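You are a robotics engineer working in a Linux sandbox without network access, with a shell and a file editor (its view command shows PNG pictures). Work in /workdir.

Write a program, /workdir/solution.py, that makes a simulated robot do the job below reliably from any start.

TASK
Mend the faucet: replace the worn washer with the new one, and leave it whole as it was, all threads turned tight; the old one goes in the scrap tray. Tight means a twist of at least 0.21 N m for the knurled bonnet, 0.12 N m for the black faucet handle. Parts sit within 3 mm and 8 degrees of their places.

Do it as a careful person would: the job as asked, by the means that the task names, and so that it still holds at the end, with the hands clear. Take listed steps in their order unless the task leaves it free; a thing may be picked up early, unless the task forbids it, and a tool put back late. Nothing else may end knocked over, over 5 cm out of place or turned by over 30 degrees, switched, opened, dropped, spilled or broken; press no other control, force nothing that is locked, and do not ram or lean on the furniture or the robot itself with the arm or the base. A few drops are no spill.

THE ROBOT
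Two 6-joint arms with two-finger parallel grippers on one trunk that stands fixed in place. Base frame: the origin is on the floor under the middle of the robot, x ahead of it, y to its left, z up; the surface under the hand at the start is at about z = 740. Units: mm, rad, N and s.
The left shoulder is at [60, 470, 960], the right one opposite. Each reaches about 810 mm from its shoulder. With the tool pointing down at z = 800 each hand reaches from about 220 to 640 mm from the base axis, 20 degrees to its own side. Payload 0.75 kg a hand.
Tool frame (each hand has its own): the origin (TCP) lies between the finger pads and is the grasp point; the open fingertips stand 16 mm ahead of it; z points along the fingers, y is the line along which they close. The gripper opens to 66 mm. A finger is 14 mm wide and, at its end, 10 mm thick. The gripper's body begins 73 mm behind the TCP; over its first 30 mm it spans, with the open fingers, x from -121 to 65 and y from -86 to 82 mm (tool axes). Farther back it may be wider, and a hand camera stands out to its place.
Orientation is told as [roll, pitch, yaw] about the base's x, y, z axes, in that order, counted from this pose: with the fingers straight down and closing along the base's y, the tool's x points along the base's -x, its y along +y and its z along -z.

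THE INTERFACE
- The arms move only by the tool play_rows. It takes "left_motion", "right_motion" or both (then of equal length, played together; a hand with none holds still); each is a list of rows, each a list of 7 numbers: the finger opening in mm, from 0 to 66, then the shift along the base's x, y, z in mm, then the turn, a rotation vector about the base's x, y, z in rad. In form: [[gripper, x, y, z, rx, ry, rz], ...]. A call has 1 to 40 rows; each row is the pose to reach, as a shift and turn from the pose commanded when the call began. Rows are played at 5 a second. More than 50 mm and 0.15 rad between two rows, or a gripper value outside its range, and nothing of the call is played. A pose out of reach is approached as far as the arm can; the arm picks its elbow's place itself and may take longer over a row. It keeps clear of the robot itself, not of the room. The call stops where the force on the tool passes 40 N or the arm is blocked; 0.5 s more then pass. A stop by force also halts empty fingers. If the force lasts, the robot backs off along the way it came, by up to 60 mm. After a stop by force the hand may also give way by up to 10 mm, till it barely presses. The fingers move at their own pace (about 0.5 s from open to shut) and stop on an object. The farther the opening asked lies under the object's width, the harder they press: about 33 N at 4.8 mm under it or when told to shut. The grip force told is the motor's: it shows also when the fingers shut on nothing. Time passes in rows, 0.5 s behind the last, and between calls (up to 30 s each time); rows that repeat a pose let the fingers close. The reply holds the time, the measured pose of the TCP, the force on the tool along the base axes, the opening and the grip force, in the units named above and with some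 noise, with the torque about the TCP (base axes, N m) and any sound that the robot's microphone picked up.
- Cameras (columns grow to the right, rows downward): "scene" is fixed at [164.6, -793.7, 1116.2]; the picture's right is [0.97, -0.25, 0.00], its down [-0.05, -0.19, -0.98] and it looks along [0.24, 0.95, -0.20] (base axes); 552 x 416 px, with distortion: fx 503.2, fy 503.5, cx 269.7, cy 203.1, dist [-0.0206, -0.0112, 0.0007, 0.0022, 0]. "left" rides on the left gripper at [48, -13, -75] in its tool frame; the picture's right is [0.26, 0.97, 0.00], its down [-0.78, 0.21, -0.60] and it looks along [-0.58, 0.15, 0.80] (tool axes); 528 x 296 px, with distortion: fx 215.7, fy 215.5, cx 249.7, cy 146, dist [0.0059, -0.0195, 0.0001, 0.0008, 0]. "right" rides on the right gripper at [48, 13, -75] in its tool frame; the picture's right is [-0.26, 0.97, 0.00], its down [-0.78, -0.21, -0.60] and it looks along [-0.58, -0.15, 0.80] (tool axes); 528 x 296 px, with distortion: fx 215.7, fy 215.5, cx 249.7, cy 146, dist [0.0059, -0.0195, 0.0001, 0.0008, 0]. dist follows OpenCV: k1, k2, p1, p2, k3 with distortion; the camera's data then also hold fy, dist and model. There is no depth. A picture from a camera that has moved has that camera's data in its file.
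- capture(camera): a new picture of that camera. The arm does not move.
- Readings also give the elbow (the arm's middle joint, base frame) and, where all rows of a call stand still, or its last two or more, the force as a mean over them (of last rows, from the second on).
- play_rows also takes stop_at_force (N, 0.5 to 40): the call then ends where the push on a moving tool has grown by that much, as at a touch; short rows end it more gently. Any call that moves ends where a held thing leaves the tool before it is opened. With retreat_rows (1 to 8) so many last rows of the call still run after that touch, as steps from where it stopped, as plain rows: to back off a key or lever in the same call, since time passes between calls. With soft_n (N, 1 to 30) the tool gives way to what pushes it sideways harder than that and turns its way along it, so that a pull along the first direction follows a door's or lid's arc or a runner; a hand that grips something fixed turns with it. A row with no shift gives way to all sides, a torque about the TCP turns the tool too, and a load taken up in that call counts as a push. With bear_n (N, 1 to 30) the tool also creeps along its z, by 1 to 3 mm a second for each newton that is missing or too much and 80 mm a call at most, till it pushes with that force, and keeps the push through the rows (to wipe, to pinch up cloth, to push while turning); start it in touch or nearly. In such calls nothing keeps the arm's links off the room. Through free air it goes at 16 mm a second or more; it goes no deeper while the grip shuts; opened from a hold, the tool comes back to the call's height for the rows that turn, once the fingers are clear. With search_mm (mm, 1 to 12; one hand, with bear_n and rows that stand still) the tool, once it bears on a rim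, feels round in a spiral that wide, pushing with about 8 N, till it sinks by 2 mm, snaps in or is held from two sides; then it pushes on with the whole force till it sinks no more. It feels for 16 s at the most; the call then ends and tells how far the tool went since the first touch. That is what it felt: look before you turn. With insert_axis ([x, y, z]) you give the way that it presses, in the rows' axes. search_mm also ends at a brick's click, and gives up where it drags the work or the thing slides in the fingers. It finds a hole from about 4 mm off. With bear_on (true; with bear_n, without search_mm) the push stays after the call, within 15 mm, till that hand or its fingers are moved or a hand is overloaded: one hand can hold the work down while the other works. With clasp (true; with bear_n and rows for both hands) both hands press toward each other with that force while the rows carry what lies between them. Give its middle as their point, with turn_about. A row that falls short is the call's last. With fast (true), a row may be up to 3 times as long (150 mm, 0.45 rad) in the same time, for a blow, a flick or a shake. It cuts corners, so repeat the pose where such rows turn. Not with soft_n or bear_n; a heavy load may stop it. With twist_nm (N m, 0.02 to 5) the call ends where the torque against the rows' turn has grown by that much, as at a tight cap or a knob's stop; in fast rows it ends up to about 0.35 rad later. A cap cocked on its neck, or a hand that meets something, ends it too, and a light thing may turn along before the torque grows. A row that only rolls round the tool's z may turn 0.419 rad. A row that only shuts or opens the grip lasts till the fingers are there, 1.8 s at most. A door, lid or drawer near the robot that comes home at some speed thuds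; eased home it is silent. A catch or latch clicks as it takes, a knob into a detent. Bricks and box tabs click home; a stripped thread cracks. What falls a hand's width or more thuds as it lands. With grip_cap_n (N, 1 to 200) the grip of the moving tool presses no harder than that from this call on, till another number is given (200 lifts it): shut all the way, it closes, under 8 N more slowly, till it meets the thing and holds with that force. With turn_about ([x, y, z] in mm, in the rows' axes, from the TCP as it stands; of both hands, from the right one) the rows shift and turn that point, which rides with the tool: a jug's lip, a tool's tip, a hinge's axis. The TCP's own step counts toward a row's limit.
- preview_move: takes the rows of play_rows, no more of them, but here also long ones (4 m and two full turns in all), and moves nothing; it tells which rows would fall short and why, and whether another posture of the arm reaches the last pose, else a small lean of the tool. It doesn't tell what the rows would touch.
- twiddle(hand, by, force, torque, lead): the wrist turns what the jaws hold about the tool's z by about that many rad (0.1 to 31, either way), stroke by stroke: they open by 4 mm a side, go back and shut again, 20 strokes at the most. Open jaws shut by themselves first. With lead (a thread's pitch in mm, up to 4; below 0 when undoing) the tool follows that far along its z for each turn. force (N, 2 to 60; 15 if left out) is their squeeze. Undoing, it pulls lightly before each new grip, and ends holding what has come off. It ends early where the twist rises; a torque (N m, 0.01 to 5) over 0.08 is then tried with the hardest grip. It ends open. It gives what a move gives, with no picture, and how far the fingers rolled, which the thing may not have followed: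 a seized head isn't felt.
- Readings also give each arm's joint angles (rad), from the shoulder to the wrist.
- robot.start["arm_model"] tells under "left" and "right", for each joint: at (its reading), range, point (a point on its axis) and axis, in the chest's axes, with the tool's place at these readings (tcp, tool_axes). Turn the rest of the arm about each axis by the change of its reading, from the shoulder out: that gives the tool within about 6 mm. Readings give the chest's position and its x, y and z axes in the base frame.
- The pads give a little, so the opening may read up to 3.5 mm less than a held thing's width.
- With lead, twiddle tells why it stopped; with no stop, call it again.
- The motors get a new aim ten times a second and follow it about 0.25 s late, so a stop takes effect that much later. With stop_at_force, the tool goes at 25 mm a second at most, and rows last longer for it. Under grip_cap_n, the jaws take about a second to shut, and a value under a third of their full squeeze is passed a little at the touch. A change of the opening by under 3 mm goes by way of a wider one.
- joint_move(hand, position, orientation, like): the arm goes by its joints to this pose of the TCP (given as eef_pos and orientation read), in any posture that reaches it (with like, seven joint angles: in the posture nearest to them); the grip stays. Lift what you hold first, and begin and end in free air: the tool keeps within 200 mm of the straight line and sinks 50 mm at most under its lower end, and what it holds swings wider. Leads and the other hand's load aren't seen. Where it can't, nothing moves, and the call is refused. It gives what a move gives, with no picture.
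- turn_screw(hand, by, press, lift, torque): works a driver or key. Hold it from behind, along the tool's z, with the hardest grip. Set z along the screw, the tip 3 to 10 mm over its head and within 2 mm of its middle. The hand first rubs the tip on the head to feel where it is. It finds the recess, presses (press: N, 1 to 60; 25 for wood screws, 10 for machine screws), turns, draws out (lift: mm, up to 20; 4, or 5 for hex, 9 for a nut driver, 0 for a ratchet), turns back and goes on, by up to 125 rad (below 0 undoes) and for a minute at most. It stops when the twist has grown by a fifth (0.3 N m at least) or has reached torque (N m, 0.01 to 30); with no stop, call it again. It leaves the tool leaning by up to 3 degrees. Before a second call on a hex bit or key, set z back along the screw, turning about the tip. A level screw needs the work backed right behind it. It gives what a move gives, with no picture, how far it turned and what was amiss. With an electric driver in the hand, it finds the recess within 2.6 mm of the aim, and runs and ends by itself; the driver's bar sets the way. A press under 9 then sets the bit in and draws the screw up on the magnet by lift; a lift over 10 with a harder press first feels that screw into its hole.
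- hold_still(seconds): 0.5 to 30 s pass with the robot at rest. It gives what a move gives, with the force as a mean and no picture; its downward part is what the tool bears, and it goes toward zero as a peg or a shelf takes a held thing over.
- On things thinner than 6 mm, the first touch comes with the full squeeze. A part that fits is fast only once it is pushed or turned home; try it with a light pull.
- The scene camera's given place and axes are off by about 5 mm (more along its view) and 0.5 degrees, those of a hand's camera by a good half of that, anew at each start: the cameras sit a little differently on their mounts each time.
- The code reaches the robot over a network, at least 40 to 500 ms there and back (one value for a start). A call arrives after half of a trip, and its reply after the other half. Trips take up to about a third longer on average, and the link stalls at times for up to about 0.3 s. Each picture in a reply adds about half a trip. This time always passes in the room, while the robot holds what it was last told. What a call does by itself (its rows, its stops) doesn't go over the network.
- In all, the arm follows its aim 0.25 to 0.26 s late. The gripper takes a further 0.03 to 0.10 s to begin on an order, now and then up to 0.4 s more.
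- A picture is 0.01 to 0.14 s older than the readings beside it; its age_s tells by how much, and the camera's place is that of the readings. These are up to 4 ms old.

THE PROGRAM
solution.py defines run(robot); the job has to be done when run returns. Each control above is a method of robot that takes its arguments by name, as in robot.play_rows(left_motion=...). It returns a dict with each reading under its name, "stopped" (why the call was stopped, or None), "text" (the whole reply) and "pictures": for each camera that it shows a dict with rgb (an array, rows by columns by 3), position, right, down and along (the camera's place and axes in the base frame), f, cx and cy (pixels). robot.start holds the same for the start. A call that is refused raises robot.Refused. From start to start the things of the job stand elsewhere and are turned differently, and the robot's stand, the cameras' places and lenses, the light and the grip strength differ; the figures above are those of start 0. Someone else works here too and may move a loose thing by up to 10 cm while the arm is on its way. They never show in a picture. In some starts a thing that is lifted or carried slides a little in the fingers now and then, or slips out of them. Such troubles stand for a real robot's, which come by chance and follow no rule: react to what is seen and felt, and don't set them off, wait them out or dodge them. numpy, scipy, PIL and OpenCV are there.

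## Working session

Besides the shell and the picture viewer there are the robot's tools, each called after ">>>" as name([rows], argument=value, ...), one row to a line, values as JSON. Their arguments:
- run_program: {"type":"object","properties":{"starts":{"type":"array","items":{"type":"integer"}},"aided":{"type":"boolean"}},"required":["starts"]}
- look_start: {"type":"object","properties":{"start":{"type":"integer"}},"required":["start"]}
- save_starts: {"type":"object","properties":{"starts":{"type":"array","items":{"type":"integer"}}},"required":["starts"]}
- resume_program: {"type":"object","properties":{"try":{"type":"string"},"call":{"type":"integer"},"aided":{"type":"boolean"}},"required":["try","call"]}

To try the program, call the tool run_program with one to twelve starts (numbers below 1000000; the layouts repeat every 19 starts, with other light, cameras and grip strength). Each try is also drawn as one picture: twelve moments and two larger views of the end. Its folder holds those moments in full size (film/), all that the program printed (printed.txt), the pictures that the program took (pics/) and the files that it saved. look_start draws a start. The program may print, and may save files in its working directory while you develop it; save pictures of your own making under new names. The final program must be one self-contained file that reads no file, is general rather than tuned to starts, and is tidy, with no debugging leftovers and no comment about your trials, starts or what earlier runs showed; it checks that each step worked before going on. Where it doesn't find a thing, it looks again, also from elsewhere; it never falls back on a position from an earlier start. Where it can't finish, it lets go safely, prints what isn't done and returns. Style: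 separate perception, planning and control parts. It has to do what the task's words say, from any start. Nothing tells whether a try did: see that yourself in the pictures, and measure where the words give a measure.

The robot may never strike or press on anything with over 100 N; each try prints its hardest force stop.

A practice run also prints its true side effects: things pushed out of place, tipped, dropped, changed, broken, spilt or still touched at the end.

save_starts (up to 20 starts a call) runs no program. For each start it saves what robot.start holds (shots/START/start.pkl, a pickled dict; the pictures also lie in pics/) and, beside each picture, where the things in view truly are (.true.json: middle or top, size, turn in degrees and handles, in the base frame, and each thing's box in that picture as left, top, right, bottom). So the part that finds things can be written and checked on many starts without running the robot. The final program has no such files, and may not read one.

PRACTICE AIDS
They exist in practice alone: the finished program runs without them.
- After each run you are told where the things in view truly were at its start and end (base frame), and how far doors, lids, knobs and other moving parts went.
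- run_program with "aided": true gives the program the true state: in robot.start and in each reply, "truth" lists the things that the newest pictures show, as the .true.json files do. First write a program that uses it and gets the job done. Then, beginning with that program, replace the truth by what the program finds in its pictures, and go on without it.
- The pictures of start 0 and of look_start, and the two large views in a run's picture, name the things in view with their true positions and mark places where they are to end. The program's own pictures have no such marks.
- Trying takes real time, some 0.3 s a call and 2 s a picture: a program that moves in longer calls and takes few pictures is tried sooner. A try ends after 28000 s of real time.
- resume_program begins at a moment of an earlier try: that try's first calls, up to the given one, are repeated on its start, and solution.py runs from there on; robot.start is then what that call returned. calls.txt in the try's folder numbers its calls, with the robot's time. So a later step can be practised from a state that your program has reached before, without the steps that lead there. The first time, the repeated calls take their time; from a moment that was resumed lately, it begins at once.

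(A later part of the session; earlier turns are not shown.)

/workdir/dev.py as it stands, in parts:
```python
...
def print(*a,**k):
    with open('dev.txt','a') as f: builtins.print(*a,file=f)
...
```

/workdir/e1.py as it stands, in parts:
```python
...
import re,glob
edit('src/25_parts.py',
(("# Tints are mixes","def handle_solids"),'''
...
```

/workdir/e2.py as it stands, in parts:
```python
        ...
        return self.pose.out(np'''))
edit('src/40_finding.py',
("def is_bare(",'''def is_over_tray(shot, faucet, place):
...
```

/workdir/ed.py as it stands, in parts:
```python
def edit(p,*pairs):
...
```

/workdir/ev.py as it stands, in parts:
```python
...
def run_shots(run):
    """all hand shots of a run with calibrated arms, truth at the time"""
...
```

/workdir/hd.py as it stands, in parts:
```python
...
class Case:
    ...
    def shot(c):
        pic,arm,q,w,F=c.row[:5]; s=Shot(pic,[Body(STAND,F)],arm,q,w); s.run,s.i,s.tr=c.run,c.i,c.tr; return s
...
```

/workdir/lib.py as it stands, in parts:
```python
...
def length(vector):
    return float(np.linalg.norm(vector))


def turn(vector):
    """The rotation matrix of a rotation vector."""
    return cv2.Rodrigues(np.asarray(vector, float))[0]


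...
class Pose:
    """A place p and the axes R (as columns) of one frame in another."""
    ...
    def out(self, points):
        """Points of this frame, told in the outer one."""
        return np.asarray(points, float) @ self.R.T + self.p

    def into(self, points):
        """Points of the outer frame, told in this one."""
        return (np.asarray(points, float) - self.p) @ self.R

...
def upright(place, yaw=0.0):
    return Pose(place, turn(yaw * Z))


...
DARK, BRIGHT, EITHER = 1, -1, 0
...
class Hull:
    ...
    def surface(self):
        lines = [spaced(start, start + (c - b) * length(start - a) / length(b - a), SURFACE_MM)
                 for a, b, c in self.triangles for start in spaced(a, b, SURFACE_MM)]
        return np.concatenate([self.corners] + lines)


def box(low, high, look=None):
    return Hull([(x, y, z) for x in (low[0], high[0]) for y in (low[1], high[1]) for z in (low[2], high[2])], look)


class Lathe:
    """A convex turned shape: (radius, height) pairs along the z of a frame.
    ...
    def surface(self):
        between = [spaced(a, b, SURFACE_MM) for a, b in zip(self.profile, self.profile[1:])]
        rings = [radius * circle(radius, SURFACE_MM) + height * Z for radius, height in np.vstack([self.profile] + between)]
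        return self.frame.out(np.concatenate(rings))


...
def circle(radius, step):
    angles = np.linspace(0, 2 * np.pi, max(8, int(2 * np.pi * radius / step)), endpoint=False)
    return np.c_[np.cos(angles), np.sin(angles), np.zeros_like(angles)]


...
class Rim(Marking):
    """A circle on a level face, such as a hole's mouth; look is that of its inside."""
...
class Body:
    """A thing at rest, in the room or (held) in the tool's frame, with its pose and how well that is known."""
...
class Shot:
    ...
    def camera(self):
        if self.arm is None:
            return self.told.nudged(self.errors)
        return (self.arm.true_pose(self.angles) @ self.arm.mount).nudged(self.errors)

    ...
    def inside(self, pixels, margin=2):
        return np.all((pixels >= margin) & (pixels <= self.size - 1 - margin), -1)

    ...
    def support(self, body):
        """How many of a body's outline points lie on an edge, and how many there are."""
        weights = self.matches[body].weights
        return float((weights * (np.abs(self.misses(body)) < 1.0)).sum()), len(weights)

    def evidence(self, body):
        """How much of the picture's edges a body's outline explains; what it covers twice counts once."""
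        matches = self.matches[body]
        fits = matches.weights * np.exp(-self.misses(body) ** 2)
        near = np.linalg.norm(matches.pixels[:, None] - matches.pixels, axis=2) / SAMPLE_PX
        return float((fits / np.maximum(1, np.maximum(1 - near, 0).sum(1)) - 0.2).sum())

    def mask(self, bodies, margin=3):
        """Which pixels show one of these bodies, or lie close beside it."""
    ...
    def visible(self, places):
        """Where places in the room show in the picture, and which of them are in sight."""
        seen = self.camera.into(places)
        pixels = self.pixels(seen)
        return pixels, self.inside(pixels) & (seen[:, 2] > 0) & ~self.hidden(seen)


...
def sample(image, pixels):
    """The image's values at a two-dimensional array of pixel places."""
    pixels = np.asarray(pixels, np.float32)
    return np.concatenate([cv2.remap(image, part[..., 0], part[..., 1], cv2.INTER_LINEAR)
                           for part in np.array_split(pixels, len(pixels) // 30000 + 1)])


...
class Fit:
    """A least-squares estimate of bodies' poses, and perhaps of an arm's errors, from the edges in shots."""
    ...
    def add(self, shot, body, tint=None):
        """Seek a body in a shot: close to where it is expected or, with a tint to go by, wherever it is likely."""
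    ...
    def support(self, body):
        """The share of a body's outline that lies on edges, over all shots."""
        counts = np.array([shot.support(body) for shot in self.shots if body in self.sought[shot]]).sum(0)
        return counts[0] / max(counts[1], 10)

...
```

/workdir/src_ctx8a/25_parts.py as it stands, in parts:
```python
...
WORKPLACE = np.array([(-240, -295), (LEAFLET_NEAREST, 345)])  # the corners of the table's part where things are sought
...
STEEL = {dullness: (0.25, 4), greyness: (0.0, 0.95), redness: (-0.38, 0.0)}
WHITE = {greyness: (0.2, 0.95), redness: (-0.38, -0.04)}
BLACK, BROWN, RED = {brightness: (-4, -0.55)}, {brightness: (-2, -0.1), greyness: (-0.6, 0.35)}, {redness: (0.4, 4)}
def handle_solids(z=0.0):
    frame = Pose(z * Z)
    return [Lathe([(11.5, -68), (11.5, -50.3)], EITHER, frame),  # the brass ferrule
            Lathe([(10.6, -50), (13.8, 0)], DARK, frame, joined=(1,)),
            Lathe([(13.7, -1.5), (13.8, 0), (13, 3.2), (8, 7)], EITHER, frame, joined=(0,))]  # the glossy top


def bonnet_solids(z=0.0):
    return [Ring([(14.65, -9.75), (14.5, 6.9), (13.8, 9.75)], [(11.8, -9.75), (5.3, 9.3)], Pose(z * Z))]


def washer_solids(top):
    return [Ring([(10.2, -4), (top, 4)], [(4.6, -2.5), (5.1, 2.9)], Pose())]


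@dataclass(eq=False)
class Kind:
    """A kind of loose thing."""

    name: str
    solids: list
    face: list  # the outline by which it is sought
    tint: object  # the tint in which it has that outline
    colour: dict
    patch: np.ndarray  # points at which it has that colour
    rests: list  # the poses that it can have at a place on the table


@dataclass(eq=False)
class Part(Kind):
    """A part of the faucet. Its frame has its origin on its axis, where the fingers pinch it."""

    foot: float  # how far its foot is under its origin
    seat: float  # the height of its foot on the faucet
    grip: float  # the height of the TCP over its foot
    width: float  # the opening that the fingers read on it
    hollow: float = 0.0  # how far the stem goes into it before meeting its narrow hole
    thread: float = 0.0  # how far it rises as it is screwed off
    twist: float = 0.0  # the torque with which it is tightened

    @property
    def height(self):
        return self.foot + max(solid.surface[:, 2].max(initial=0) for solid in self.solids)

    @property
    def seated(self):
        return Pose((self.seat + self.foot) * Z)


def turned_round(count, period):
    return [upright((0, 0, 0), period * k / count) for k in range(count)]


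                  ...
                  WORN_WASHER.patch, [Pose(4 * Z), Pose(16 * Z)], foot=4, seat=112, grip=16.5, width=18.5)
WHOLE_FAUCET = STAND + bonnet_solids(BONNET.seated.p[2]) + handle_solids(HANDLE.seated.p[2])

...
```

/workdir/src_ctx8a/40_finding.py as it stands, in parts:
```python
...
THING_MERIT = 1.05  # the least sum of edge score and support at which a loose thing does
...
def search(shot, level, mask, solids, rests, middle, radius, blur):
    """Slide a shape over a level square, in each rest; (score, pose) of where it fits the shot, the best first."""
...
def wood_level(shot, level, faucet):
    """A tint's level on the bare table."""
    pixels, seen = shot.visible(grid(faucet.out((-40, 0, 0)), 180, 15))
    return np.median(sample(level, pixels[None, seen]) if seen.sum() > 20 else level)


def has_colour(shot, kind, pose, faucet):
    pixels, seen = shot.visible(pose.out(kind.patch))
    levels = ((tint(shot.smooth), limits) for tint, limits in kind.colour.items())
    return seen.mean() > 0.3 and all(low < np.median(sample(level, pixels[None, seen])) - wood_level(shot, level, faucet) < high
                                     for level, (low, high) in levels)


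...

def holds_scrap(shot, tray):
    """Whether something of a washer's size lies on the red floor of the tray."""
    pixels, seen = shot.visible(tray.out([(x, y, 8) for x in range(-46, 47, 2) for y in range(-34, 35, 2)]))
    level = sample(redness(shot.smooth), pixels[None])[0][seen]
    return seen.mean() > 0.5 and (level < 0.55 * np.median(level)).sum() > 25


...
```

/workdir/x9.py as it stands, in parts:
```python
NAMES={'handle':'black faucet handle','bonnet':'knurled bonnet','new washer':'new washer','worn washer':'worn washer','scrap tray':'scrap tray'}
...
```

View /workdir/v/m.png

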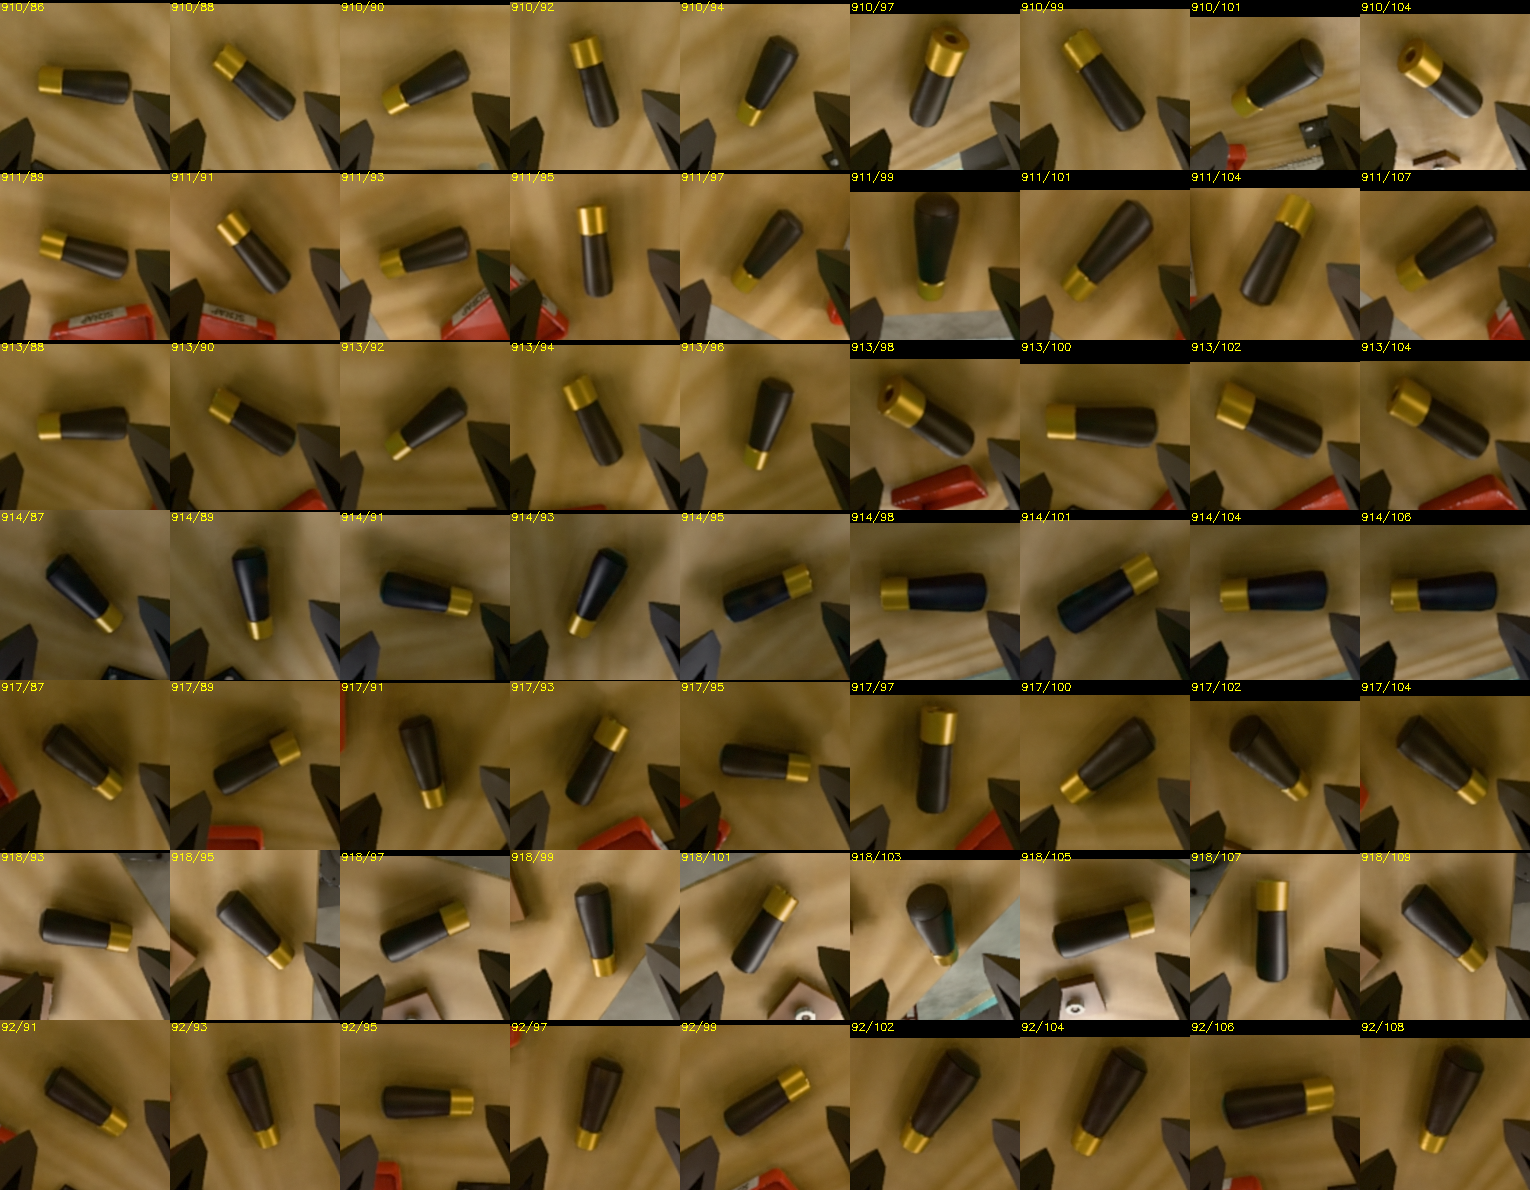

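```bash
cd /workdir && cat > e3.py <<'E'
from ed import edit
edit('src/25_parts.py',
(('@dataclass(eq=False)\nclass Kind:','@dataclass(eq=False)\nclass Part'),'''@dataclass
class Guise:
    """A way in which a thing may rest on the table, and what it is then sought by."""

    rests: list  # the poses that it can have at a place
    face: list  # its outline in its tint
    patch: np.ndarray  # points at which it has its colour
    ends: tuple = (Pose(),)  # the turns of it that leave this outline as it is


@dataclass(eq=False)
class Kind:
    """A kind of loose thing."""

    name: str
    solids: list
    tint: object  # the tint in which it stands out
    colour: dict
    guises: list


'''),
(('def turned_round','WHOLE_FAUCET'),'''def turned_round(count, period, rest=Pose()):
    return [upright((0, 0, 0), period * k / count) @ rest for k in range(count)]


def washer_guise(look, heights):
    return Guise([Pose(z * Z) for z in heights], [Lathe([(10, -4), (10, 4)], look)], 7.5 * circle(7.5, 2) + 4 * Z)


EITHER_END = (Pose(), Pose(R=turn(np.pi * X)))
TRAY_WALLS = [box((side * 51, -41, 0), (side * 54, 41, 22), EITHER) for side in (-1, 1)] + [
    box((-54, side * 38, 0), (54, side * 41, 22), EITHER) for side in (-1, 1)]
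TRAY_GUISE = Guise(turned_round(14, np.pi), [box((-54, -41, 0), (54, 41, 22), BRIGHT)], 30 * circle(30, 6) + 10 * Z)
HANDLE_GUISES = [Guise(rests, [Lathe([(10.6, -50), (13.8, 0), (10, 6)], DARK)], 5 * circle(5, 2) - 25 * Z)
                 for rests in ([Pose(68 * Z)], turned_round(24, 2 * np.pi, Pose(13.8 * Z, turn(1.54 * Y))))]
BONNET_GUISES = [Guise([Pose(9.75 * Z)], [Rim(14.2, 9.75 * Z, BRIGHT)], 10 * circle(10, 2) + 9.75 * Z, EITHER_END),
                 Guise(turned_round(10, np.pi, Pose(14.65 * Z, turn(np.pi / 2 * Y))),
                       [box((-12, -12, -9.75), (-7, 12, 9.75), BRIGHT)], 6 * circle(6, 2), EITHER_END)]

TRAY = Kind("scrap tray", TRAY_WALLS, redness, RED, [TRAY_GUISE])
HANDLE = Part("handle", handle_solids(), brightness, BLACK, HANDLE_GUISES,
              foot=68, seat=140, grip=35, width=26.4, steady=0.12, thread=4.7, twist=0.36)
BONNET = Part("bonnet", bonnet_solids(), dullness, STEEL, BONNET_GUISES,
              foot=9.75, seat=104, grip=17, width=28.3, hollow=14, thread=3.8, twist=0.42)
WORN_WASHER = Part("worn washer", washer_solids(9.9), brightness, BROWN, [washer_guise(DARK, [4])],
                   foot=4, seat=112, grip=17, width=18.5)
NEW_WASHER = Part("new washer", washer_solids(10.17), greyness, WHITE, [washer_guise(BRIGHT, [4, 16])],
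                  foot=4, seat=112, grip=16.5, width=18.5)
'''),
('''    hollow: float = 0.0''','''    steady: float = 0.6  # the tilt from which it still falls back onto its foot
    hollow: float = 0.0'''))
edit('src/40_finding.py',
(('def has_colour','def holds_scrap'),'''def has_colour(shot, colour, places, faucet):
    pixels, seen = shot.visible(places)

    def excess(tint):
        level = tint(shot.smooth)
        return np.median(sample(level, pixels[None, seen])) - wood_level(shot, level, faucet)

    return seen.mean() > 0.3 and all(low < excess(tint) < high for tint, (low, high) in colour.items())


def candidates(shot, kind, guise, faucet, middle, radius):
    """The (score, pose) of what has a thing's outline and colour on the table round middle, the best first."""
    level = kind.tint(shot.smooth)
    wood = wood_level(shot, level, faucet)
    level = np.minimum(level, wood + 0.2) if guise.face[0].look == DARK else np.maximum(level, wood - 0.2)
    middle = np.r_[middle[:2], faucet.p[2]]
    size = np.ptp(Body(kind.solids, Pose()).surface[:, 0]) * shot.focus[0] / length(shot.camera.p - middle)
    blur = np.clip(size / 18, 1.1, 3)
    for score, pose in search(shot, level, shot.mask(shot.bodies, 2), guise.face, guise.rests, middle, radius, blur):
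        at_work = np.all(np.prod(faucet.into(pose.p)[:2] - WORKPLACE, axis=0) < 0)
        if score > 0.3 and at_work and has_colour(shot, kind.colour, pose.out(guise.patch), faucet):
            yield score, pose


def spot(shot, kind, faucet, middle, radius):
    """A thing of this kind on the table round middle, apart from the shot's bodies; None if none is seen."""
    trials = [(THING_MERIT, None)]
    for guise in kind.guises:
        for (score, pose), end in product(islice(candidates(shot, kind, guise, faucet, middle, radius), 6), guise.ends):
            body = Body(kind.solids, pose @ end, (10, 10, 1.2, 0, 0, 0.1))
            fit = Fit([body])
            fit.add(shot, body)
            trials.append((score + fit.support(body), body))
    return max(trials, key=score_of)[1]


'''))
E
python e3.py && python build.py && cat > t52.py <<'E'
from ds import *
import glob,sys
# all trials of spot on fallen parts -> v/fall_KEY.pkl
key=sys.argv[1]; k={'bonnet':BONNET,'handle':HANDLE,'worn washer':WORN_WASHER}[key]; out=[]
def trials(shot,kind,faucet,middle,radius):
    T=[]
    for g,guise in enumerate(kind.guises):
        for (score,pose),(e,end) in product(islice(candidates(shot,kind,guise,faucet,middle,radius),6),enumerate(guise.ends)):
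            body=Body(kind.solids,pose@end,(10,10,1.2,0,0,.1)); fit=Fit([body]); fit.add(shot,body)
            T.append(dict(g=g,e=e,score=score,sup=fit.support(body),ev=shot.evidence(body),n=shot.support(body)[1],pose=body.pose))
    return T
if __name__=='__main__':
  for run in sorted(glob.glob('runs/019_start*')):
    run=run[5:]; b,S,off=run_shots(run); F=b.room.faucet; n=0; t0=time.time()
    for s in S:
        t=s.now.get(NAMES[key])
        if t and 730<t['centre'][2]<760 and s.squeeze<20:
            p=np.array(t['centre'])+off; d=length(s.camera.p-p); s.bodies=[F,s.fingers,b.room.things[TRAY]]
            if 60<d<400 and s.visible(p[None])[1][0] and s.inside(s.pixels(s.camera.into(p)),25) and n<11:
                n+=1; T=trials(s,k,F.pose,p+(7,-9,0),70); out.append(dict(run=run,i=s.i,p=p,d=d,t=t,T=T,cam=s.camera))
                best=max(T,key=lambda x:x['score']+x['sup'],default=None)
                print(run[9:],s.i,int(d),t['tilt'],t['yaw'],'|',*['g%de%d %.2f+%.2f ev%.0f'%(x['g'],x['e'],x['score'],x['sup'],x['ev']) for x in [max([x for x in T if (x['g'],x['e'])==ge],key=lambda x:x['score']+x['sup'],default=None) for ge in ((0,0),(0,1),(1,0),(1,1))] if x],'|',best and '%s hd %.0f'%((best['pose'].out(-31*Z if k is HANDLE else 0*Z)-p).round(0),np.degrees(np.arctan2(best['pose'].R[1,2],best['pose'].R[0,2]))),flush=True)
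    print('time',(time.time()-t0)/max(n,1))
  pickle.dump(out,open(f'v/fall_{key}.pkl','wb'))
E
(OMP_NUM_THREADS=1 timeout 550 python t52.py handle > v/h.txt 2>&1 &) ; OMP_NUM_THREADS=1 timeout 550 python t52.py bonnet > v/b.txt 2>&1; cat v/b.txt
```

```text
10 147 346 180 -57.0 | g0e0 0.80+0.44 ev2 g0e1 0.80+0.49 ev-1 g1e0 0.68+0.44 ev-2 g1e1 0.63+0.51 ev-3 | [-1.  1. -1.] hd -163
10 149 187 180 -57.0 | g0e0 0.99+0.43 ev0 g0e1 0.99+0.47 ev11 g1e0 0.74+0.35 ev1 g1e1 0.74+0.35 ev-0 | [-1.  1. -1.] hd -166
10 151 190 180 -57.0 | g0e0 0.96+0.53 ev3 g0e1 0.96+0.57 ev17 g1e0 0.75+0.39 ev0 g1e1 0.74+0.33 ev-0 | [-1.  2. -2.] hd -145
10 153 190 180 -57.0 | g0e0 0.98+0.56 ev4 g0e1 0.98+0.53 ev11 g1e0 0.75+0.42 ev0 g1e1 0.76+0.41 ev-0 | [-1.  1. -2.] hd 176
10 155 189 180 -57.0 | g0e0 0.94+0.45 ev3 g0e1 0.94+0.55 ev15 g1e0 0.66+0.39 ev-5 g1e1 0.66+0.47 ev0 | [-3.  1. -1.] hd -130
10 157 190 180 -57.0 | g0e0 0.99+0.45 ev-1 g0e1 0.99+0.61 ev19 g1e0 0.75+0.36 ev1 g1e1 0.75+0.38 ev0 | [-2.  0. -0.] hd 129
10 159 133 180 -57.0 | g0e0 0.99+0.28 ev-1 g0e1 0.99+0.48 ev23 g1e0 0.73+0.25 ev-4 g1e1 0.72+0.29 ev-4 | [-1.  1. -1.] hd -165
10 161 131 180 -57.0 | g0e0 0.92+0.40 ev4 g0e1 0.92+0.48 ev19 g1e0 0.43+0.31 ev-3 g1e1 0.52+0.43 ev-8 | [-1.  0. -1.] hd -29
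10 163 133 180 -57.0 | g0e0 0.99+0.63 ev24 g0e1 0.99+0.77 ev43 g1e0 0.76+0.44 ev6 g1e1 0.75+0.36 ev4 | [-1.  2. -2.] hd 179
10 165 133 180 -57.0 | g0e0 0.98+0.66 ev8 g0e1 0.98+0.66 ev32 g1e0 0.60+0.39 ev-3 g1e1 0.63+0.38 ev-6 | [-2.  1. -1.] hd 166
10 189 369 180 -57.0 | g0e0 0.69+0.60 ev2 g0e1 0.69+0.54 ev0 g1e0 0.63+0.41 ev-2 g1e1 0.59+0.44 ev-0 | [ 1. -3. -0.] hd 34
time 3.0255038088018242
11 162 321 180 22.0 | g0e0 0.71+0.44 ev4 g0e1 0.71+0.31 ev-4 g1e0 0.63+0.36 ev-3 g1e1 0.58+0.46 ev-2 | [ 5.  2. -0.] hd -160
11 164 189 180 22.0 | g0e0 0.87+0.58 ev5 g0e1 0.87+0.51 ev11 g1e0 0.69+0.31 ev-1 g1e1 0.68+0.38 ev-2 | [ 1.  0. -0.] hd -144
11 166 190 180 22.0 | g0e0 0.88+0.40 ev1 g0e1 0.88+0.58 ev18 g1e0 0.70+0.31 ev-2 g1e1 0.70+0.30 ev1 | [ 0.  1. -1.] hd 177
11 168 190 180 22.0 | g0e0 0.88+0.56 ev5 g0e1 0.88+0.37 ev6 g1e0 0.71+0.30 ev-4 g1e1 0.71+0.29 ev-8 | [ 1.  1. -1.] hd -141
11 170 190 180 22.0 | g0e0 0.90+0.54 ev3 g0e1 0.90+0.42 ev9 g1e0 0.79+0.37 ev-2 g1e1 0.79+0.31 ev0 | [ 0.  2. -1.] hd -40
11 172 190 180 22.0 | g0e0 0.92+0.40 ev-2 g0e1 0.92+0.47 ev4 g1e0 0.72+0.36 ev-6 g1e1 0.73+0.34 ev-0 | [ 0. -1. -0.] hd 139
11 175 155 180 16.0 | g0e0 0.69+0.35 ev5 g0e1 0.69+0.38 ev7 g1e0 0.56+0.19 ev-5 g1e1 0.56+0.22 ev-3 | [ 0. -1.  1.] hd -70
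11 183 231 180 16.0 | g0e0 0.81+0.62 ev7 g0e1 0.81+0.67 ev19 g1e0 0.56+0.31 ev1 g1e1 0.56+0.34 ev-2 | [ 0.  0. -1.] hd -24
11 214 260 180 16.0 | g0e0 0.77+0.50 ev4 g0e1 0.77+0.55 ev11 g1e0 0.66+0.52 ev7 g1e1 0.66+0.42 ev1 | [ 1. -0. -0.] hd 122
11 216 319 180 16.0 | g0e0 0.76+0.50 ev3 g0e1 0.76+0.30 ev-5 g1e0 0.64+0.44 ev-2 g1e1 0.64+0.47 ev0 | [ 5.  0. -0.] hd 174
time 3.5057812213897703
13 149 328 90 11.0 | g0e0 0.50+0.38 ev-3 g0e1 0.50+0.24 ev-7 g1e0 0.50+0.51 ev-3 g1e1 0.50+0.49 ev-2 | [-2. -1. -0.] hd 97
13 151 188 90 11.0 | g0e0 0.46+0.28 ev-8 g0e1 0.46+0.30 ev-3 g1e0 0.46+0.58 ev4 g1e1 0.46+0.53 ev9 | [ 0. -1.  0.] hd 101
13 153 188 90 11.0 | g0e0 0.46+0.28 ev-2 g0e1 0.46+0.23 ev-3 g1e0 0.42+0.44 ev2 g1e1 0.42+0.41 ev3 | [ 0.  2. -1.] hd 111
13 155 190 90 11.0 | g0e0 0.52+0.20 ev-9 g0e1 0.52+0.21 ev-5 g1e0 0.43+0.50 ev-1 g1e1 0.51+0.35 ev2 | [-1.  1. -1.] hd 84
13 157 190 90 11.0 | g0e0 0.50+0.32 ev-1 g0e1 0.50+0.27 ev-1 g1e0 0.48+0.37 ev-7 g1e1 0.48+0.34 ev3 | [-2.  1. -1.] hd 115
13 159 189 90 11.0 | g0e0 0.44+0.29 ev-3 g0e1 0.44+0.28 ev-2 g1e0 0.38+0.42 ev7 g1e1 0.38+0.45 ev2 | [ 1. -1. -1.] hd -81
13 161 127 90 11.0 | g0e0 0.71+0.20 ev-13 g0e1 0.71+0.36 ev-1 g1e0 0.55+0.39 ev9 g1e1 0.60+0.30 ev-8 | [ 7. -3. -7.] hd -72
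13 163 127 90 11.0 | g0e0 0.46+0.27 ev-2 g0e1 0.46+0.22 ev-7 g1e0 0.45+0.28 ev-8 g1e1 0.45+0.37 ev7 | [-2. -0. -1.] hd -70
13 165 125 90 11.0 | g0e0 0.57+0.18 ev-8 g0e1 0.57+0.22 ev-9 g1e0 0.52+0.33 ev-0 g1e1 0.52+0.28 ev-3 | [-0.  7. -3.] hd 103
13 167 128 90 11.0 | g0e0 0.49+0.15 ev-12 g0e1 0.49+0.20 ev-3 g1e0 0.48+0.37 ev-0 g1e1 0.48+0.44 ev9 | [ 1.  0. -0.] hd -75
13 169 275 90 11.0 | g0e0 0.53+0.37 ev-0 g0e1 0.53+0.34 ev-4 g1e0 0.54+0.51 ev-2 g1e1 0.54+0.57 ev2 | [ 0.  2. -0.] hd -72
time 3.5703399181365967
14 165 338 180 -53.0 | g0e0 0.96+0.45 ev3 g0e1 0.96+0.45 ev-1 g1e0 0.79+0.46 ev-4 g1e1 0.79+0.49 ev-2 | [ 2.  2. -0.] hd -134
14 171 263 180 -53.0 | g0e0 0.98+0.55 ev11 g0e1 0.98+0.68 ev19 g1e0 0.74+0.47 ev4 g1e1 0.74+0.44 ev5 | [ 1.  2. -1.] hd -96
14 173 377 180 -53.0 | g0e0 0.77+0.42 ev-2 g0e1 0.77+0.57 ev0 g1e0 0.65+0.57 ev1 g1e1 0.65+0.50 ev2 | [ 3.  3. -0.] hd -145
14 175 378 180 -53.0 | g0e0 0.77+0.42 ev-0 g0e1 0.77+0.61 ev1 g1e0 0.66+0.74 ev4 g1e1 0.66+0.61 ev5 | [-1. -1.  5.] hd 56
14 177 168 180 -53.0 | g0e0 0.69+0.21 ev-6 g0e1 0.69+0.26 ev-1 g1e0 0.80+0.27 ev1 g1e1 0.80+0.24 ev0 | [-1.  1.  4.] hd 65
14 182 180 180 -53.0 | g0e0 0.98+0.30 ev6 g0e1 0.98+0.69 ev31 | [ 1.  6. -1.] hd -102
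time 3.190605878829956
15 133 339 180 68.0 | g0e0 0.70+0.63 ev2 g0e1 0.70+0.41 ev-1 | [ 5.  2. -0.] hd -145
15 135 189 180 68.0 | g0e0 0.82+0.49 ev3 g0e1 0.82+0.39 ev7 g1e0 0.68+0.42 ev1 g1e1 0.70+0.38 ev-0 | [ 1.  2. -2.] hd -101
15 137 188 180 68.0 | g0e0 0.87+0.48 ev4 g0e1 0.87+0.55 ev17 g1e0 0.66+0.41 ev-2 g1e1 0.66+0.41 ev2 | [ 1.  1. -2.] hd -150
15 139 190 180 68.0 | g0e0 0.81+0.45 ev4 g0e1 0.81+0.52 ev15 g1e0 0.64+0.35 ev3 g1e1 0.67+0.37 ev2 | [ 1. -0. -1.] hd 179
15 141 189 180 68.0 | g0e0 0.90+0.46 ev3 g0e1 0.90+0.56 ev14 g1e0 0.75+0.35 ev-3 g1e1 0.72+0.41 ev1 | [ 0.  1. -2.] hd -126
15 143 190 180 68.0 | g0e0 0.89+0.48 ev3 g0e1 0.89+0.58 ev16 g1e0 0.72+0.35 ev0 g1e1 0.69+0.36 ev0 | [ 0. -0. -0.] hd 170
15 146 133 180 68.0 | g0e0 0.46+0.31 ev0 g0e1 0.46+0.34 ev-7 | [-1.  8. -3.] hd -88
15 148 135 180 68.0 | g0e0 0.89+0.59 ev15 g0e1 0.89+0.62 ev36 g1e0 0.67+0.38 ev-1 g1e1 0.67+0.38 ev5 | [ 1.  1. -3.] hd -135
15 151 137 180 68.0 | g0e0 0.99+0.49 ev12 g0e1 0.99+0.55 ev31 g1e0 0.71+0.34 ev1 g1e1 0.73+0.29 ev-6 | [ 0. -0. -2.] hd 92
15 154 136 180 68.0 | g0e0 0.89+0.41 ev6 g0e1 0.89+0.63 ev35 g1e0 0.67+0.34 ev-5 g1e1 0.61+0.34 ev-6 | [ 1.  1. -1.] hd -118
15 156 246 180 68.0 | g0e0 0.72+0.39 ev1 g0e1 0.72+0.48 ev7 | [ 1.  0. -1.] hd 139
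time 3.254915714263916
17 146 329 180 21.0 | g0e0 0.70+0.65 ev7 g0e1 0.70+0.44 ev1 g1e0 0.61+0.51 ev0 g1e1 0.64+0.44 ev-2 | [ 7. -1. -0.] hd -146
17 148 188 180 21.0 | g0e0 0.74+0.49 ev1 g0e1 0.74+0.42 ev6 g1e0 0.68+0.27 ev-5 g1e1 0.68+0.29 ev-1 | [ 3. -1. -1.] hd 163
17 150 189 180 21.0 | g0e0 0.77+0.41 ev0 g0e1 0.77+0.58 ev21 g1e0 0.65+0.37 ev-1 g1e1 0.66+0.34 ev-5 | [ 2. -0. -1.] hd -157
17 152 190 180 21.0 | g0e0 0.89+0.41 ev0 g0e1 0.89+0.53 ev12 g1e0 0.71+0.34 ev4 g1e1 0.71+0.33 ev1 | [ 2. -1. -1.] hd 120
17 154 189 180 21.0 | g0e0 0.71+0.53 ev8 g0e1 0.71+0.60 ev21 g1e0 0.60+0.39 ev-1 g1e1 0.60+0.32 ev-2 | [ 2. -0. -1.] hd -96
17 156 191 180 21.0 | g0e0 0.93+0.39 ev-3 g0e1 0.93+0.52 ev11 g1e0 0.68+0.33 ev4 g1e1 0.68+0.34 ev-1 | [ 2. -1. -0.] hd 73
17 158 134 180 21.0 | g0e0 0.86+0.33 ev-4 g0e1 0.86+0.51 ev20 g1e0 0.63+0.30 ev-0 g1e1 0.64+0.22 ev-9 | [ 4.  1. -5.] hd -161
17 160 133 180 21.0 | g0e0 0.34+0.30 ev-5 g0e1 0.34+0.37 ev2 | [ 2.  6. -3.] hd -90
17 162 134 180 21.0 | g0e0 0.86+0.25 ev-2 g0e1 0.86+0.47 ev13 | [ 3.  0. -1.] hd -171
17 164 136 180 21.0 | g0e0 0.97+0.66 ev26 g0e1 0.97+0.71 ev38 g1e0 0.69+0.43 ev2 g1e1 0.73+0.41 ev9 | [ 1.  0. -2.] hd -49
time 3.344096279144287
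18 161 322 90 8.0 | g0e0 0.72+0.47 ev-1 g0e1 0.72+0.26 ev-5 g1e0 0.82+0.68 ev1 g1e1 0.82+0.68 ev1 | [-1. -2. -0.] hd -79
18 163 187 90 8.0 | g0e0 0.76+0.27 ev-5 g0e1 0.76+0.24 ev-6 g1e0 0.82+0.51 ev3 g1e1 0.82+0.45 ev1 | [-2. -3. -0.] hd 97
18 165 190 90 8.0 | g0e0 0.78+0.29 ev-4 g0e1 0.78+0.46 ev3 g1e0 0.70+0.59 ev9 g1e1 0.70+0.49 ev8 | [ 1. -3. -0.] hd 97
18 167 190 90 8.0 | g0e0 0.75+0.27 ev-5 g0e1 0.75+0.28 ev-1 g1e0 0.86+0.60 ev7 g1e1 0.86+0.55 ev1 | [-2. -3. -0.] hd 96
18 169 189 90 8.0 | g0e0 0.81+0.37 ev-2 g0e1 0.81+0.40 ev7 g1e0 0.65+0.59 ev10 g1e1 0.66+0.54 ev14 | [ 1. -2. -1.] hd 96
18 171 190 90 8.0 | g0e0 0.76+0.23 ev-7 g0e1 0.76+0.28 ev-4 g1e0 0.62+0.48 ev8 g1e1 0.62+0.41 ev0 | [ 1. -3. -1.] hd 104
18 173 139 90 8.0 | g0e0 0.74+0.19 ev-9 g0e1 0.74+0.20 ev-2 g1e0 0.87+0.70 ev24 g1e1 0.87+0.61 ev14 | [ 2. -2.  0.] hd 99
18 175 140 90 8.0 | g0e0 0.82+0.26 ev-8 g0e1 0.82+0.27 ev-2 g1e0 0.85+0.49 ev4 g1e1 0.85+0.38 ev1 | [-1. -3. -2.] hd 104
18 177 140 90 8.0 | g0e0 0.57+0.21 ev-6 g0e1 0.57+0.24 ev-3 g1e0 0.86+0.45 ev1 g1e1 0.86+0.36 ev-7 | [-3. -3.  1.] hd 92
18 179 139 90 8.0 | g0e0 0.90+0.35 ev1 g0e1 0.90+0.37 ev-4 g1e0 0.78+0.28 ev-2 g1e1 0.78+0.42 ev6 | [  7. -15.  -5.] hd -116
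18 181 254 90 8.0 | g0e0 0.44+0.28 ev-4 g0e1 0.44+0.34 ev-2 g1e0 0.40+0.45 ev3 g1e1 0.38+0.47 ev5 | [ 0. -1. -1.] hd 109
time 3.596247824755582
2 151 339 180 -130.0 | g0e0 0.78+0.67 ev7 g0e1 0.78+0.60 ev7 g1e0 0.67+0.55 ev1 g1e1 0.64+0.46 ev-0 | [-2.  1. -0.] hd -148
2 153 187 180 -130.0 | g0e0 0.82+0.57 ev12 g0e1 0.82+0.63 ev25 g1e0 0.66+0.36 ev-0 g1e1 0.66+0.35 ev3 | [-1.  0. -2.] hd -138
2 155 189 180 -130.0 | g0e0 0.87+0.64 ev15 g0e1 0.87+0.79 ev35 g1e0 0.68+0.33 ev-3 g1e1 0.62+0.39 ev-3 | [-1.  1. -1.] hd -52
2 157 189 180 -130.0 | g0e0 0.90+0.39 ev-0 g0e1 0.90+0.61 ev21 g1e0 0.69+0.36 ev-1 g1e1 0.71+0.43 ev5 | [-1.  0. -1.] hd 148
2 159 191 180 -130.0 | g0e0 0.87+0.65 ev15 g0e1 0.87+0.79 ev36 g1e0 0.65+0.42 ev3 g1e1 0.66+0.34 ev2 | [-1.  1. -1.] hd -120
2 161 188 180 -130.0 | g0e0 0.90+0.49 ev7 g0e1 0.90+0.64 ev16 g1e0 0.71+0.36 ev2 g1e1 0.70+0.38 ev0 | [-2.  0. -1.] hd 127
2 164 125 180 -130.0 | g0e0 0.89+0.55 ev22 g0e1 0.89+0.67 ev46 g1e0 0.70+0.32 ev-3 g1e1 0.70+0.32 ev6 | [-2.  1. -1.] hd 158
2 166 126 180 -130.0 | g0e0 0.91+0.52 ev22 g0e1 0.91+0.70 ev50 g1e0 0.72+0.37 ev2 g1e1 0.78+0.30 ev1 | [-1.  1. -0.] hd 149
2 168 127 180 -130.0 | g0e0 0.86+0.49 ev14 g0e1 0.86+0.71 ev48 g1e0 0.66+0.42 ev5 g1e1 0.66+0.30 ev2 | [-1.  0. -1.] hd -144
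2 170 127 180 -130.0 | g0e0 0.92+0.59 ev20 g0e1 0.92+0.80 ev54 g1e0 0.72+0.37 ev3 g1e1 0.66+0.33 ev2 | [-2.  0. -1.] hd -133
2 172 262 180 -130.0 | g0e0 0.77+0.57 ev10 g0e1 0.77+0.65 ev14 g1e0 0.61+0.41 ev-1 g1e1 0.63+0.41 ev4 | [-1.  1. -0.] hd -80
time 3.4837194356051358
5 147 331 180 54.0 | g0e0 0.69+0.43 ev-1 g0e1 0.69+0.42 ev-1 | [ 4.  1. -0.] hd 153
5 149 187 180 54.0 | g0e0 0.92+0.54 ev15 g0e1 0.92+0.71 ev30 g1e0 0.71+0.39 ev-1 g1e1 0.71+0.38 ev2 | [-0.  2. -1.] hd -77
5 151 189 180 54.0 | g0e0 0.96+0.78 ev15 g0e1 0.96+0.72 ev22 g1e0 0.67+0.49 ev3 g1e1 0.67+0.46 ev7 | [0. 1. 0.] hd -82
5 153 188 180 54.0 | g0e0 0.97+0.68 ev6 g0e1 0.97+0.73 ev25 g1e0 0.73+0.45 ev5 g1e1 0.73+0.56 ev6 | [ 0.  1. -2.] hd -34
5 155 247 180 54.0 | g0e0 0.86+0.64 ev11 g0e1 0.86+0.80 ev24 g1e0 0.67+0.41 ev-2 g1e1 0.71+0.44 ev1 | [-0.  1. -1.] hd -89
5 157 247 180 54.0 | g0e0 0.86+0.53 ev4 g0e1 0.86+0.52 ev7 g1e0 0.69+0.37 ev0 g1e1 0.72+0.43 ev4 | [ 2.  2. -1.] hd 31
5 159 124 180 54.0 | g0e0 0.96+0.25 ev-5 g0e1 0.96+0.65 ev34 | [0. 2. 0.] hd -152
5 162 122 180 54.0 | g0e0 0.99+0.45 ev10 g0e1 0.99+0.68 ev44 g1e0 0.69+0.34 ev2 g1e1 0.69+0.38 ev4 | [ 0.  0. -2.] hd 164
5 164 124 180 54.0 | g0e0 0.99+0.67 ev29 g0e1 0.99+0.81 ev50 g1e0 0.67+0.48 ev5 g1e1 0.65+0.46 ev7 | [ 0.  1. -2.] hd -116
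5 166 123 180 54.0 | g0e0 0.99+0.60 ev21 g0e1 0.99+0.70 ev47 g1e0 0.68+0.37 ev1 g1e1 0.69+0.37 ev7 | [ 0.  2. -2.] hd -122
5 168 224 180 54.0 | g0e0 0.81+0.63 ev13 g0e1 0.81+0.82 ev33 g1e0 0.62+0.39 ev-0 g1e1 0.63+0.35 ev2 | [-1.  2. -1.] hd -115
time 3.1089763207869097
6 153 326 90 -15.0 | g0e0 0.78+0.38 ev-1 g0e1 0.78+0.35 ev-4 g1e0 0.78+0.41 ev-3 g1e1 0.80+0.42 ev-0 | [-3.  1. -0.] hd -105
6 155 187 90 -15.0 | g0e0 0.77+0.31 ev-1 g0e1 0.77+0.22 ev-8 g1e0 0.72+0.42 ev1 g1e1 0.78+0.42 ev7 | [ 0.  1. -1.] hd -107
6 157 190 90 -15.0 | g0e0 0.78+0.34 ev-1 g0e1 0.78+0.30 ev-4 g1e0 0.80+0.43 ev3 g1e1 0.80+0.40 ev7 | [-0.  1. -0.] hd 69
6 159 188 90 -15.0 | g0e0 0.79+0.30 ev-4 g0e1 0.79+0.33 ev0 g1e0 0.92+0.61 ev-0 g1e1 0.92+0.65 ev7 | [-5.  1. -0.] hd -107
6 161 190 90 -15.0 | g0e0 0.74+0.16 ev-8 g0e1 0.74+0.24 ev-6 g1e0 0.78+0.31 ev-6 g1e1 0.78+0.38 ev4 | [-1.  1. -0.] hd -109
6 163 188 90 -15.0 | g0e0 0.85+0.31 ev-5 g0e1 0.85+0.29 ev-5 g1e0 0.89+0.48 ev6 g1e1 0.89+0.56 ev6 | [-1.  1.  0.] hd -105
6 165 128 90 -15.0 | g0e0 0.54+0.21 ev-10 g0e1 0.54+0.34 ev-2 g1e0 0.81+0.39 ev-4 g1e1 0.81+0.41 ev-3 | [-6.  2. -1.] hd -110
6 168 126 90 -15.0 | g0e0 0.81+0.25 ev-9 g0e1 0.81+0.23 ev-4 g1e0 0.89+0.33 ev-4 g1e1 0.89+0.35 ev6 | [-0.  1.  0.] hd -110
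6 170 126 90 -15.0 | g0e0 0.82+0.36 ev-0 g0e1 0.82+0.33 ev-1 g1e0 0.79+0.40 ev8 g1e1 0.79+0.45 ev9 | [-1.  8. -4.] hd -109
6 172 126 90 -15.0 | g0e0 0.85+0.25 ev-9 g0e1 0.85+0.23 ev-4 g1e0 0.82+0.35 ev-10 g1e1 0.82+0.46 ev3 | [-0.  0. -0.] hd -106
time 3.641775369644165
7 159 327 0 -82.0 | g0e0 0.85+0.62 ev3 g0e1 0.85+0.38 ev-2 g1e0 0.73+0.33 ev-3 g1e1 0.71+0.41 ev-3 | [ 0.  0. -0.] hd 55
7 161 188 0 -82.0 | g0e0 0.88+0.53 ev7 g0e1 0.88+0.34 ev-3 g1e0 0.73+0.30 ev-1 g1e1 0.70+0.32 ev-0 | [-1. -0. -0.] hd -24
7 163 188 0 -82.0 | g0e0 0.88+0.50 ev9 g0e1 0.88+0.31 ev-5 g1e0 0.67+0.29 ev-10 g1e1 0.69+0.29 ev-1 | [ 0.  0. -2.] hd 122
7 165 188 0 -82.0 | g0e0 0.93+0.60 ev12 g0e1 0.93+0.41 ev1 g1e0 0.78+0.33 ev4 g1e1 0.81+0.27 ev-7 | [-1.  0. -1.] hd -154
7 167 189 0 -82.0 | g0e0 0.89+0.60 ev4 g0e1 0.89+0.48 ev2 g1e0 0.70+0.36 ev-5 g1e1 0.72+0.34 ev-5 | [-1. -1. -2.] hd 45
7 169 190 0 -82.0 | g0e0 0.81+0.73 ev9 g0e1 0.81+0.55 ev10 g1e0 0.62+0.41 ev-2 g1e1 0.62+0.36 ev-9 | [ 0. -1. -1.] hd -143
7 171 128 0 -82.0 | g0e0 0.96+0.63 ev16 g0e1 0.96+0.47 ev14 g1e0 0.75+0.29 ev-10 g1e1 0.75+0.23 ev-5 | [ 0. -0. -1.] hd -141
7 173 127 0 -82.0 | g0e0 0.97+0.71 ev34 g0e1 0.97+0.46 ev14 g1e0 0.78+0.17 ev-12 g1e1 0.78+0.20 ev-12 | [2. 1. 0.] hd 86
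7 175 126 0 -82.0 | g0e0 0.98+0.65 ev38 g0e1 0.98+0.47 ev11 g1e0 0.87+0.44 ev9 g1e1 0.87+0.40 ev9 | [ 2.  0. -0.] hd 170
7 178 130 0 -82.0 | g0e0 0.97+0.59 ev23 g0e1 0.97+0.38 ev2 g1e0 0.84+0.28 ev-1 g1e1 0.84+0.24 ev-10 | [ 1. -2. -5.] hd -121
7 203 315 0 -82.0 | g0e0 0.83+0.50 ev2 g0e1 0.83+0.34 ev-1 g1e0 0.70+0.29 ev-5 g1e1 0.70+0.37 ev-2 | [-0.  0. -0.] hd -68
time 3.400291247801347
9 151 334 180 -114.0 | g0e0 0.71+0.60 ev6 g0e1 0.71+0.62 ev6 g1e0 0.61+0.50 ev-1 g1e1 0.61+0.44 ev-0 | [ 4. -0. -1.] hd 178
9 153 188 180 -114.0 | g0e0 0.88+0.44 ev2 g0e1 0.88+0.59 ev18 g1e0 0.68+0.36 ev2 g1e1 0.68+0.37 ev0 | [ 5. -1. -2.] hd -170
9 155 190 180 -114.0 | g0e0 0.84+0.43 ev3 g0e1 0.84+0.54 ev18 g1e0 0.66+0.33 ev-2 g1e1 0.65+0.33 ev1 | [ 4. -1. -2.] hd -141
9 157 189 180 -114.0 | g0e0 0.91+0.44 ev2 g0e1 0.91+0.60 ev21 g1e0 0.70+0.39 ev-0 g1e1 0.70+0.44 ev4 | [ 5. -2. -1.] hd -170
9 159 189 180 -114.0 | g0e0 0.87+0.55 ev7 g0e1 0.87+0.63 ev24 g1e0 0.69+0.35 ev-4 g1e1 0.69+0.32 ev1 | [ 4. -1. -2.] hd -111
9 161 189 180 -114.0 | g0e0 0.90+0.56 ev9 g0e1 0.90+0.63 ev23 g1e0 0.70+0.40 ev7 g1e1 0.70+0.38 ev2 | [ 4. -2. -1.] hd -135
9 163 125 180 -114.0 | | None
9 165 125 180 -114.0 | g0e0 0.99+0.42 ev7 g0e1 0.99+0.66 ev43 g1e0 0.71+0.34 ev5 g1e1 0.71+0.36 ev2 | [ 5. -2. -2.] hd -51
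9 167 125 180 -114.0 | | None
9 169 124 180 -114.0 | | None
9 171 288 180 -114.0 | g0e0 0.72+0.47 ev6 g0e1 0.72+0.76 ev13 g1e0 0.63+0.53 ev3 g1e1 0.63+0.55 ev8 | [ 4. -2. -0.] hd 98
time 2.992227554321289
```

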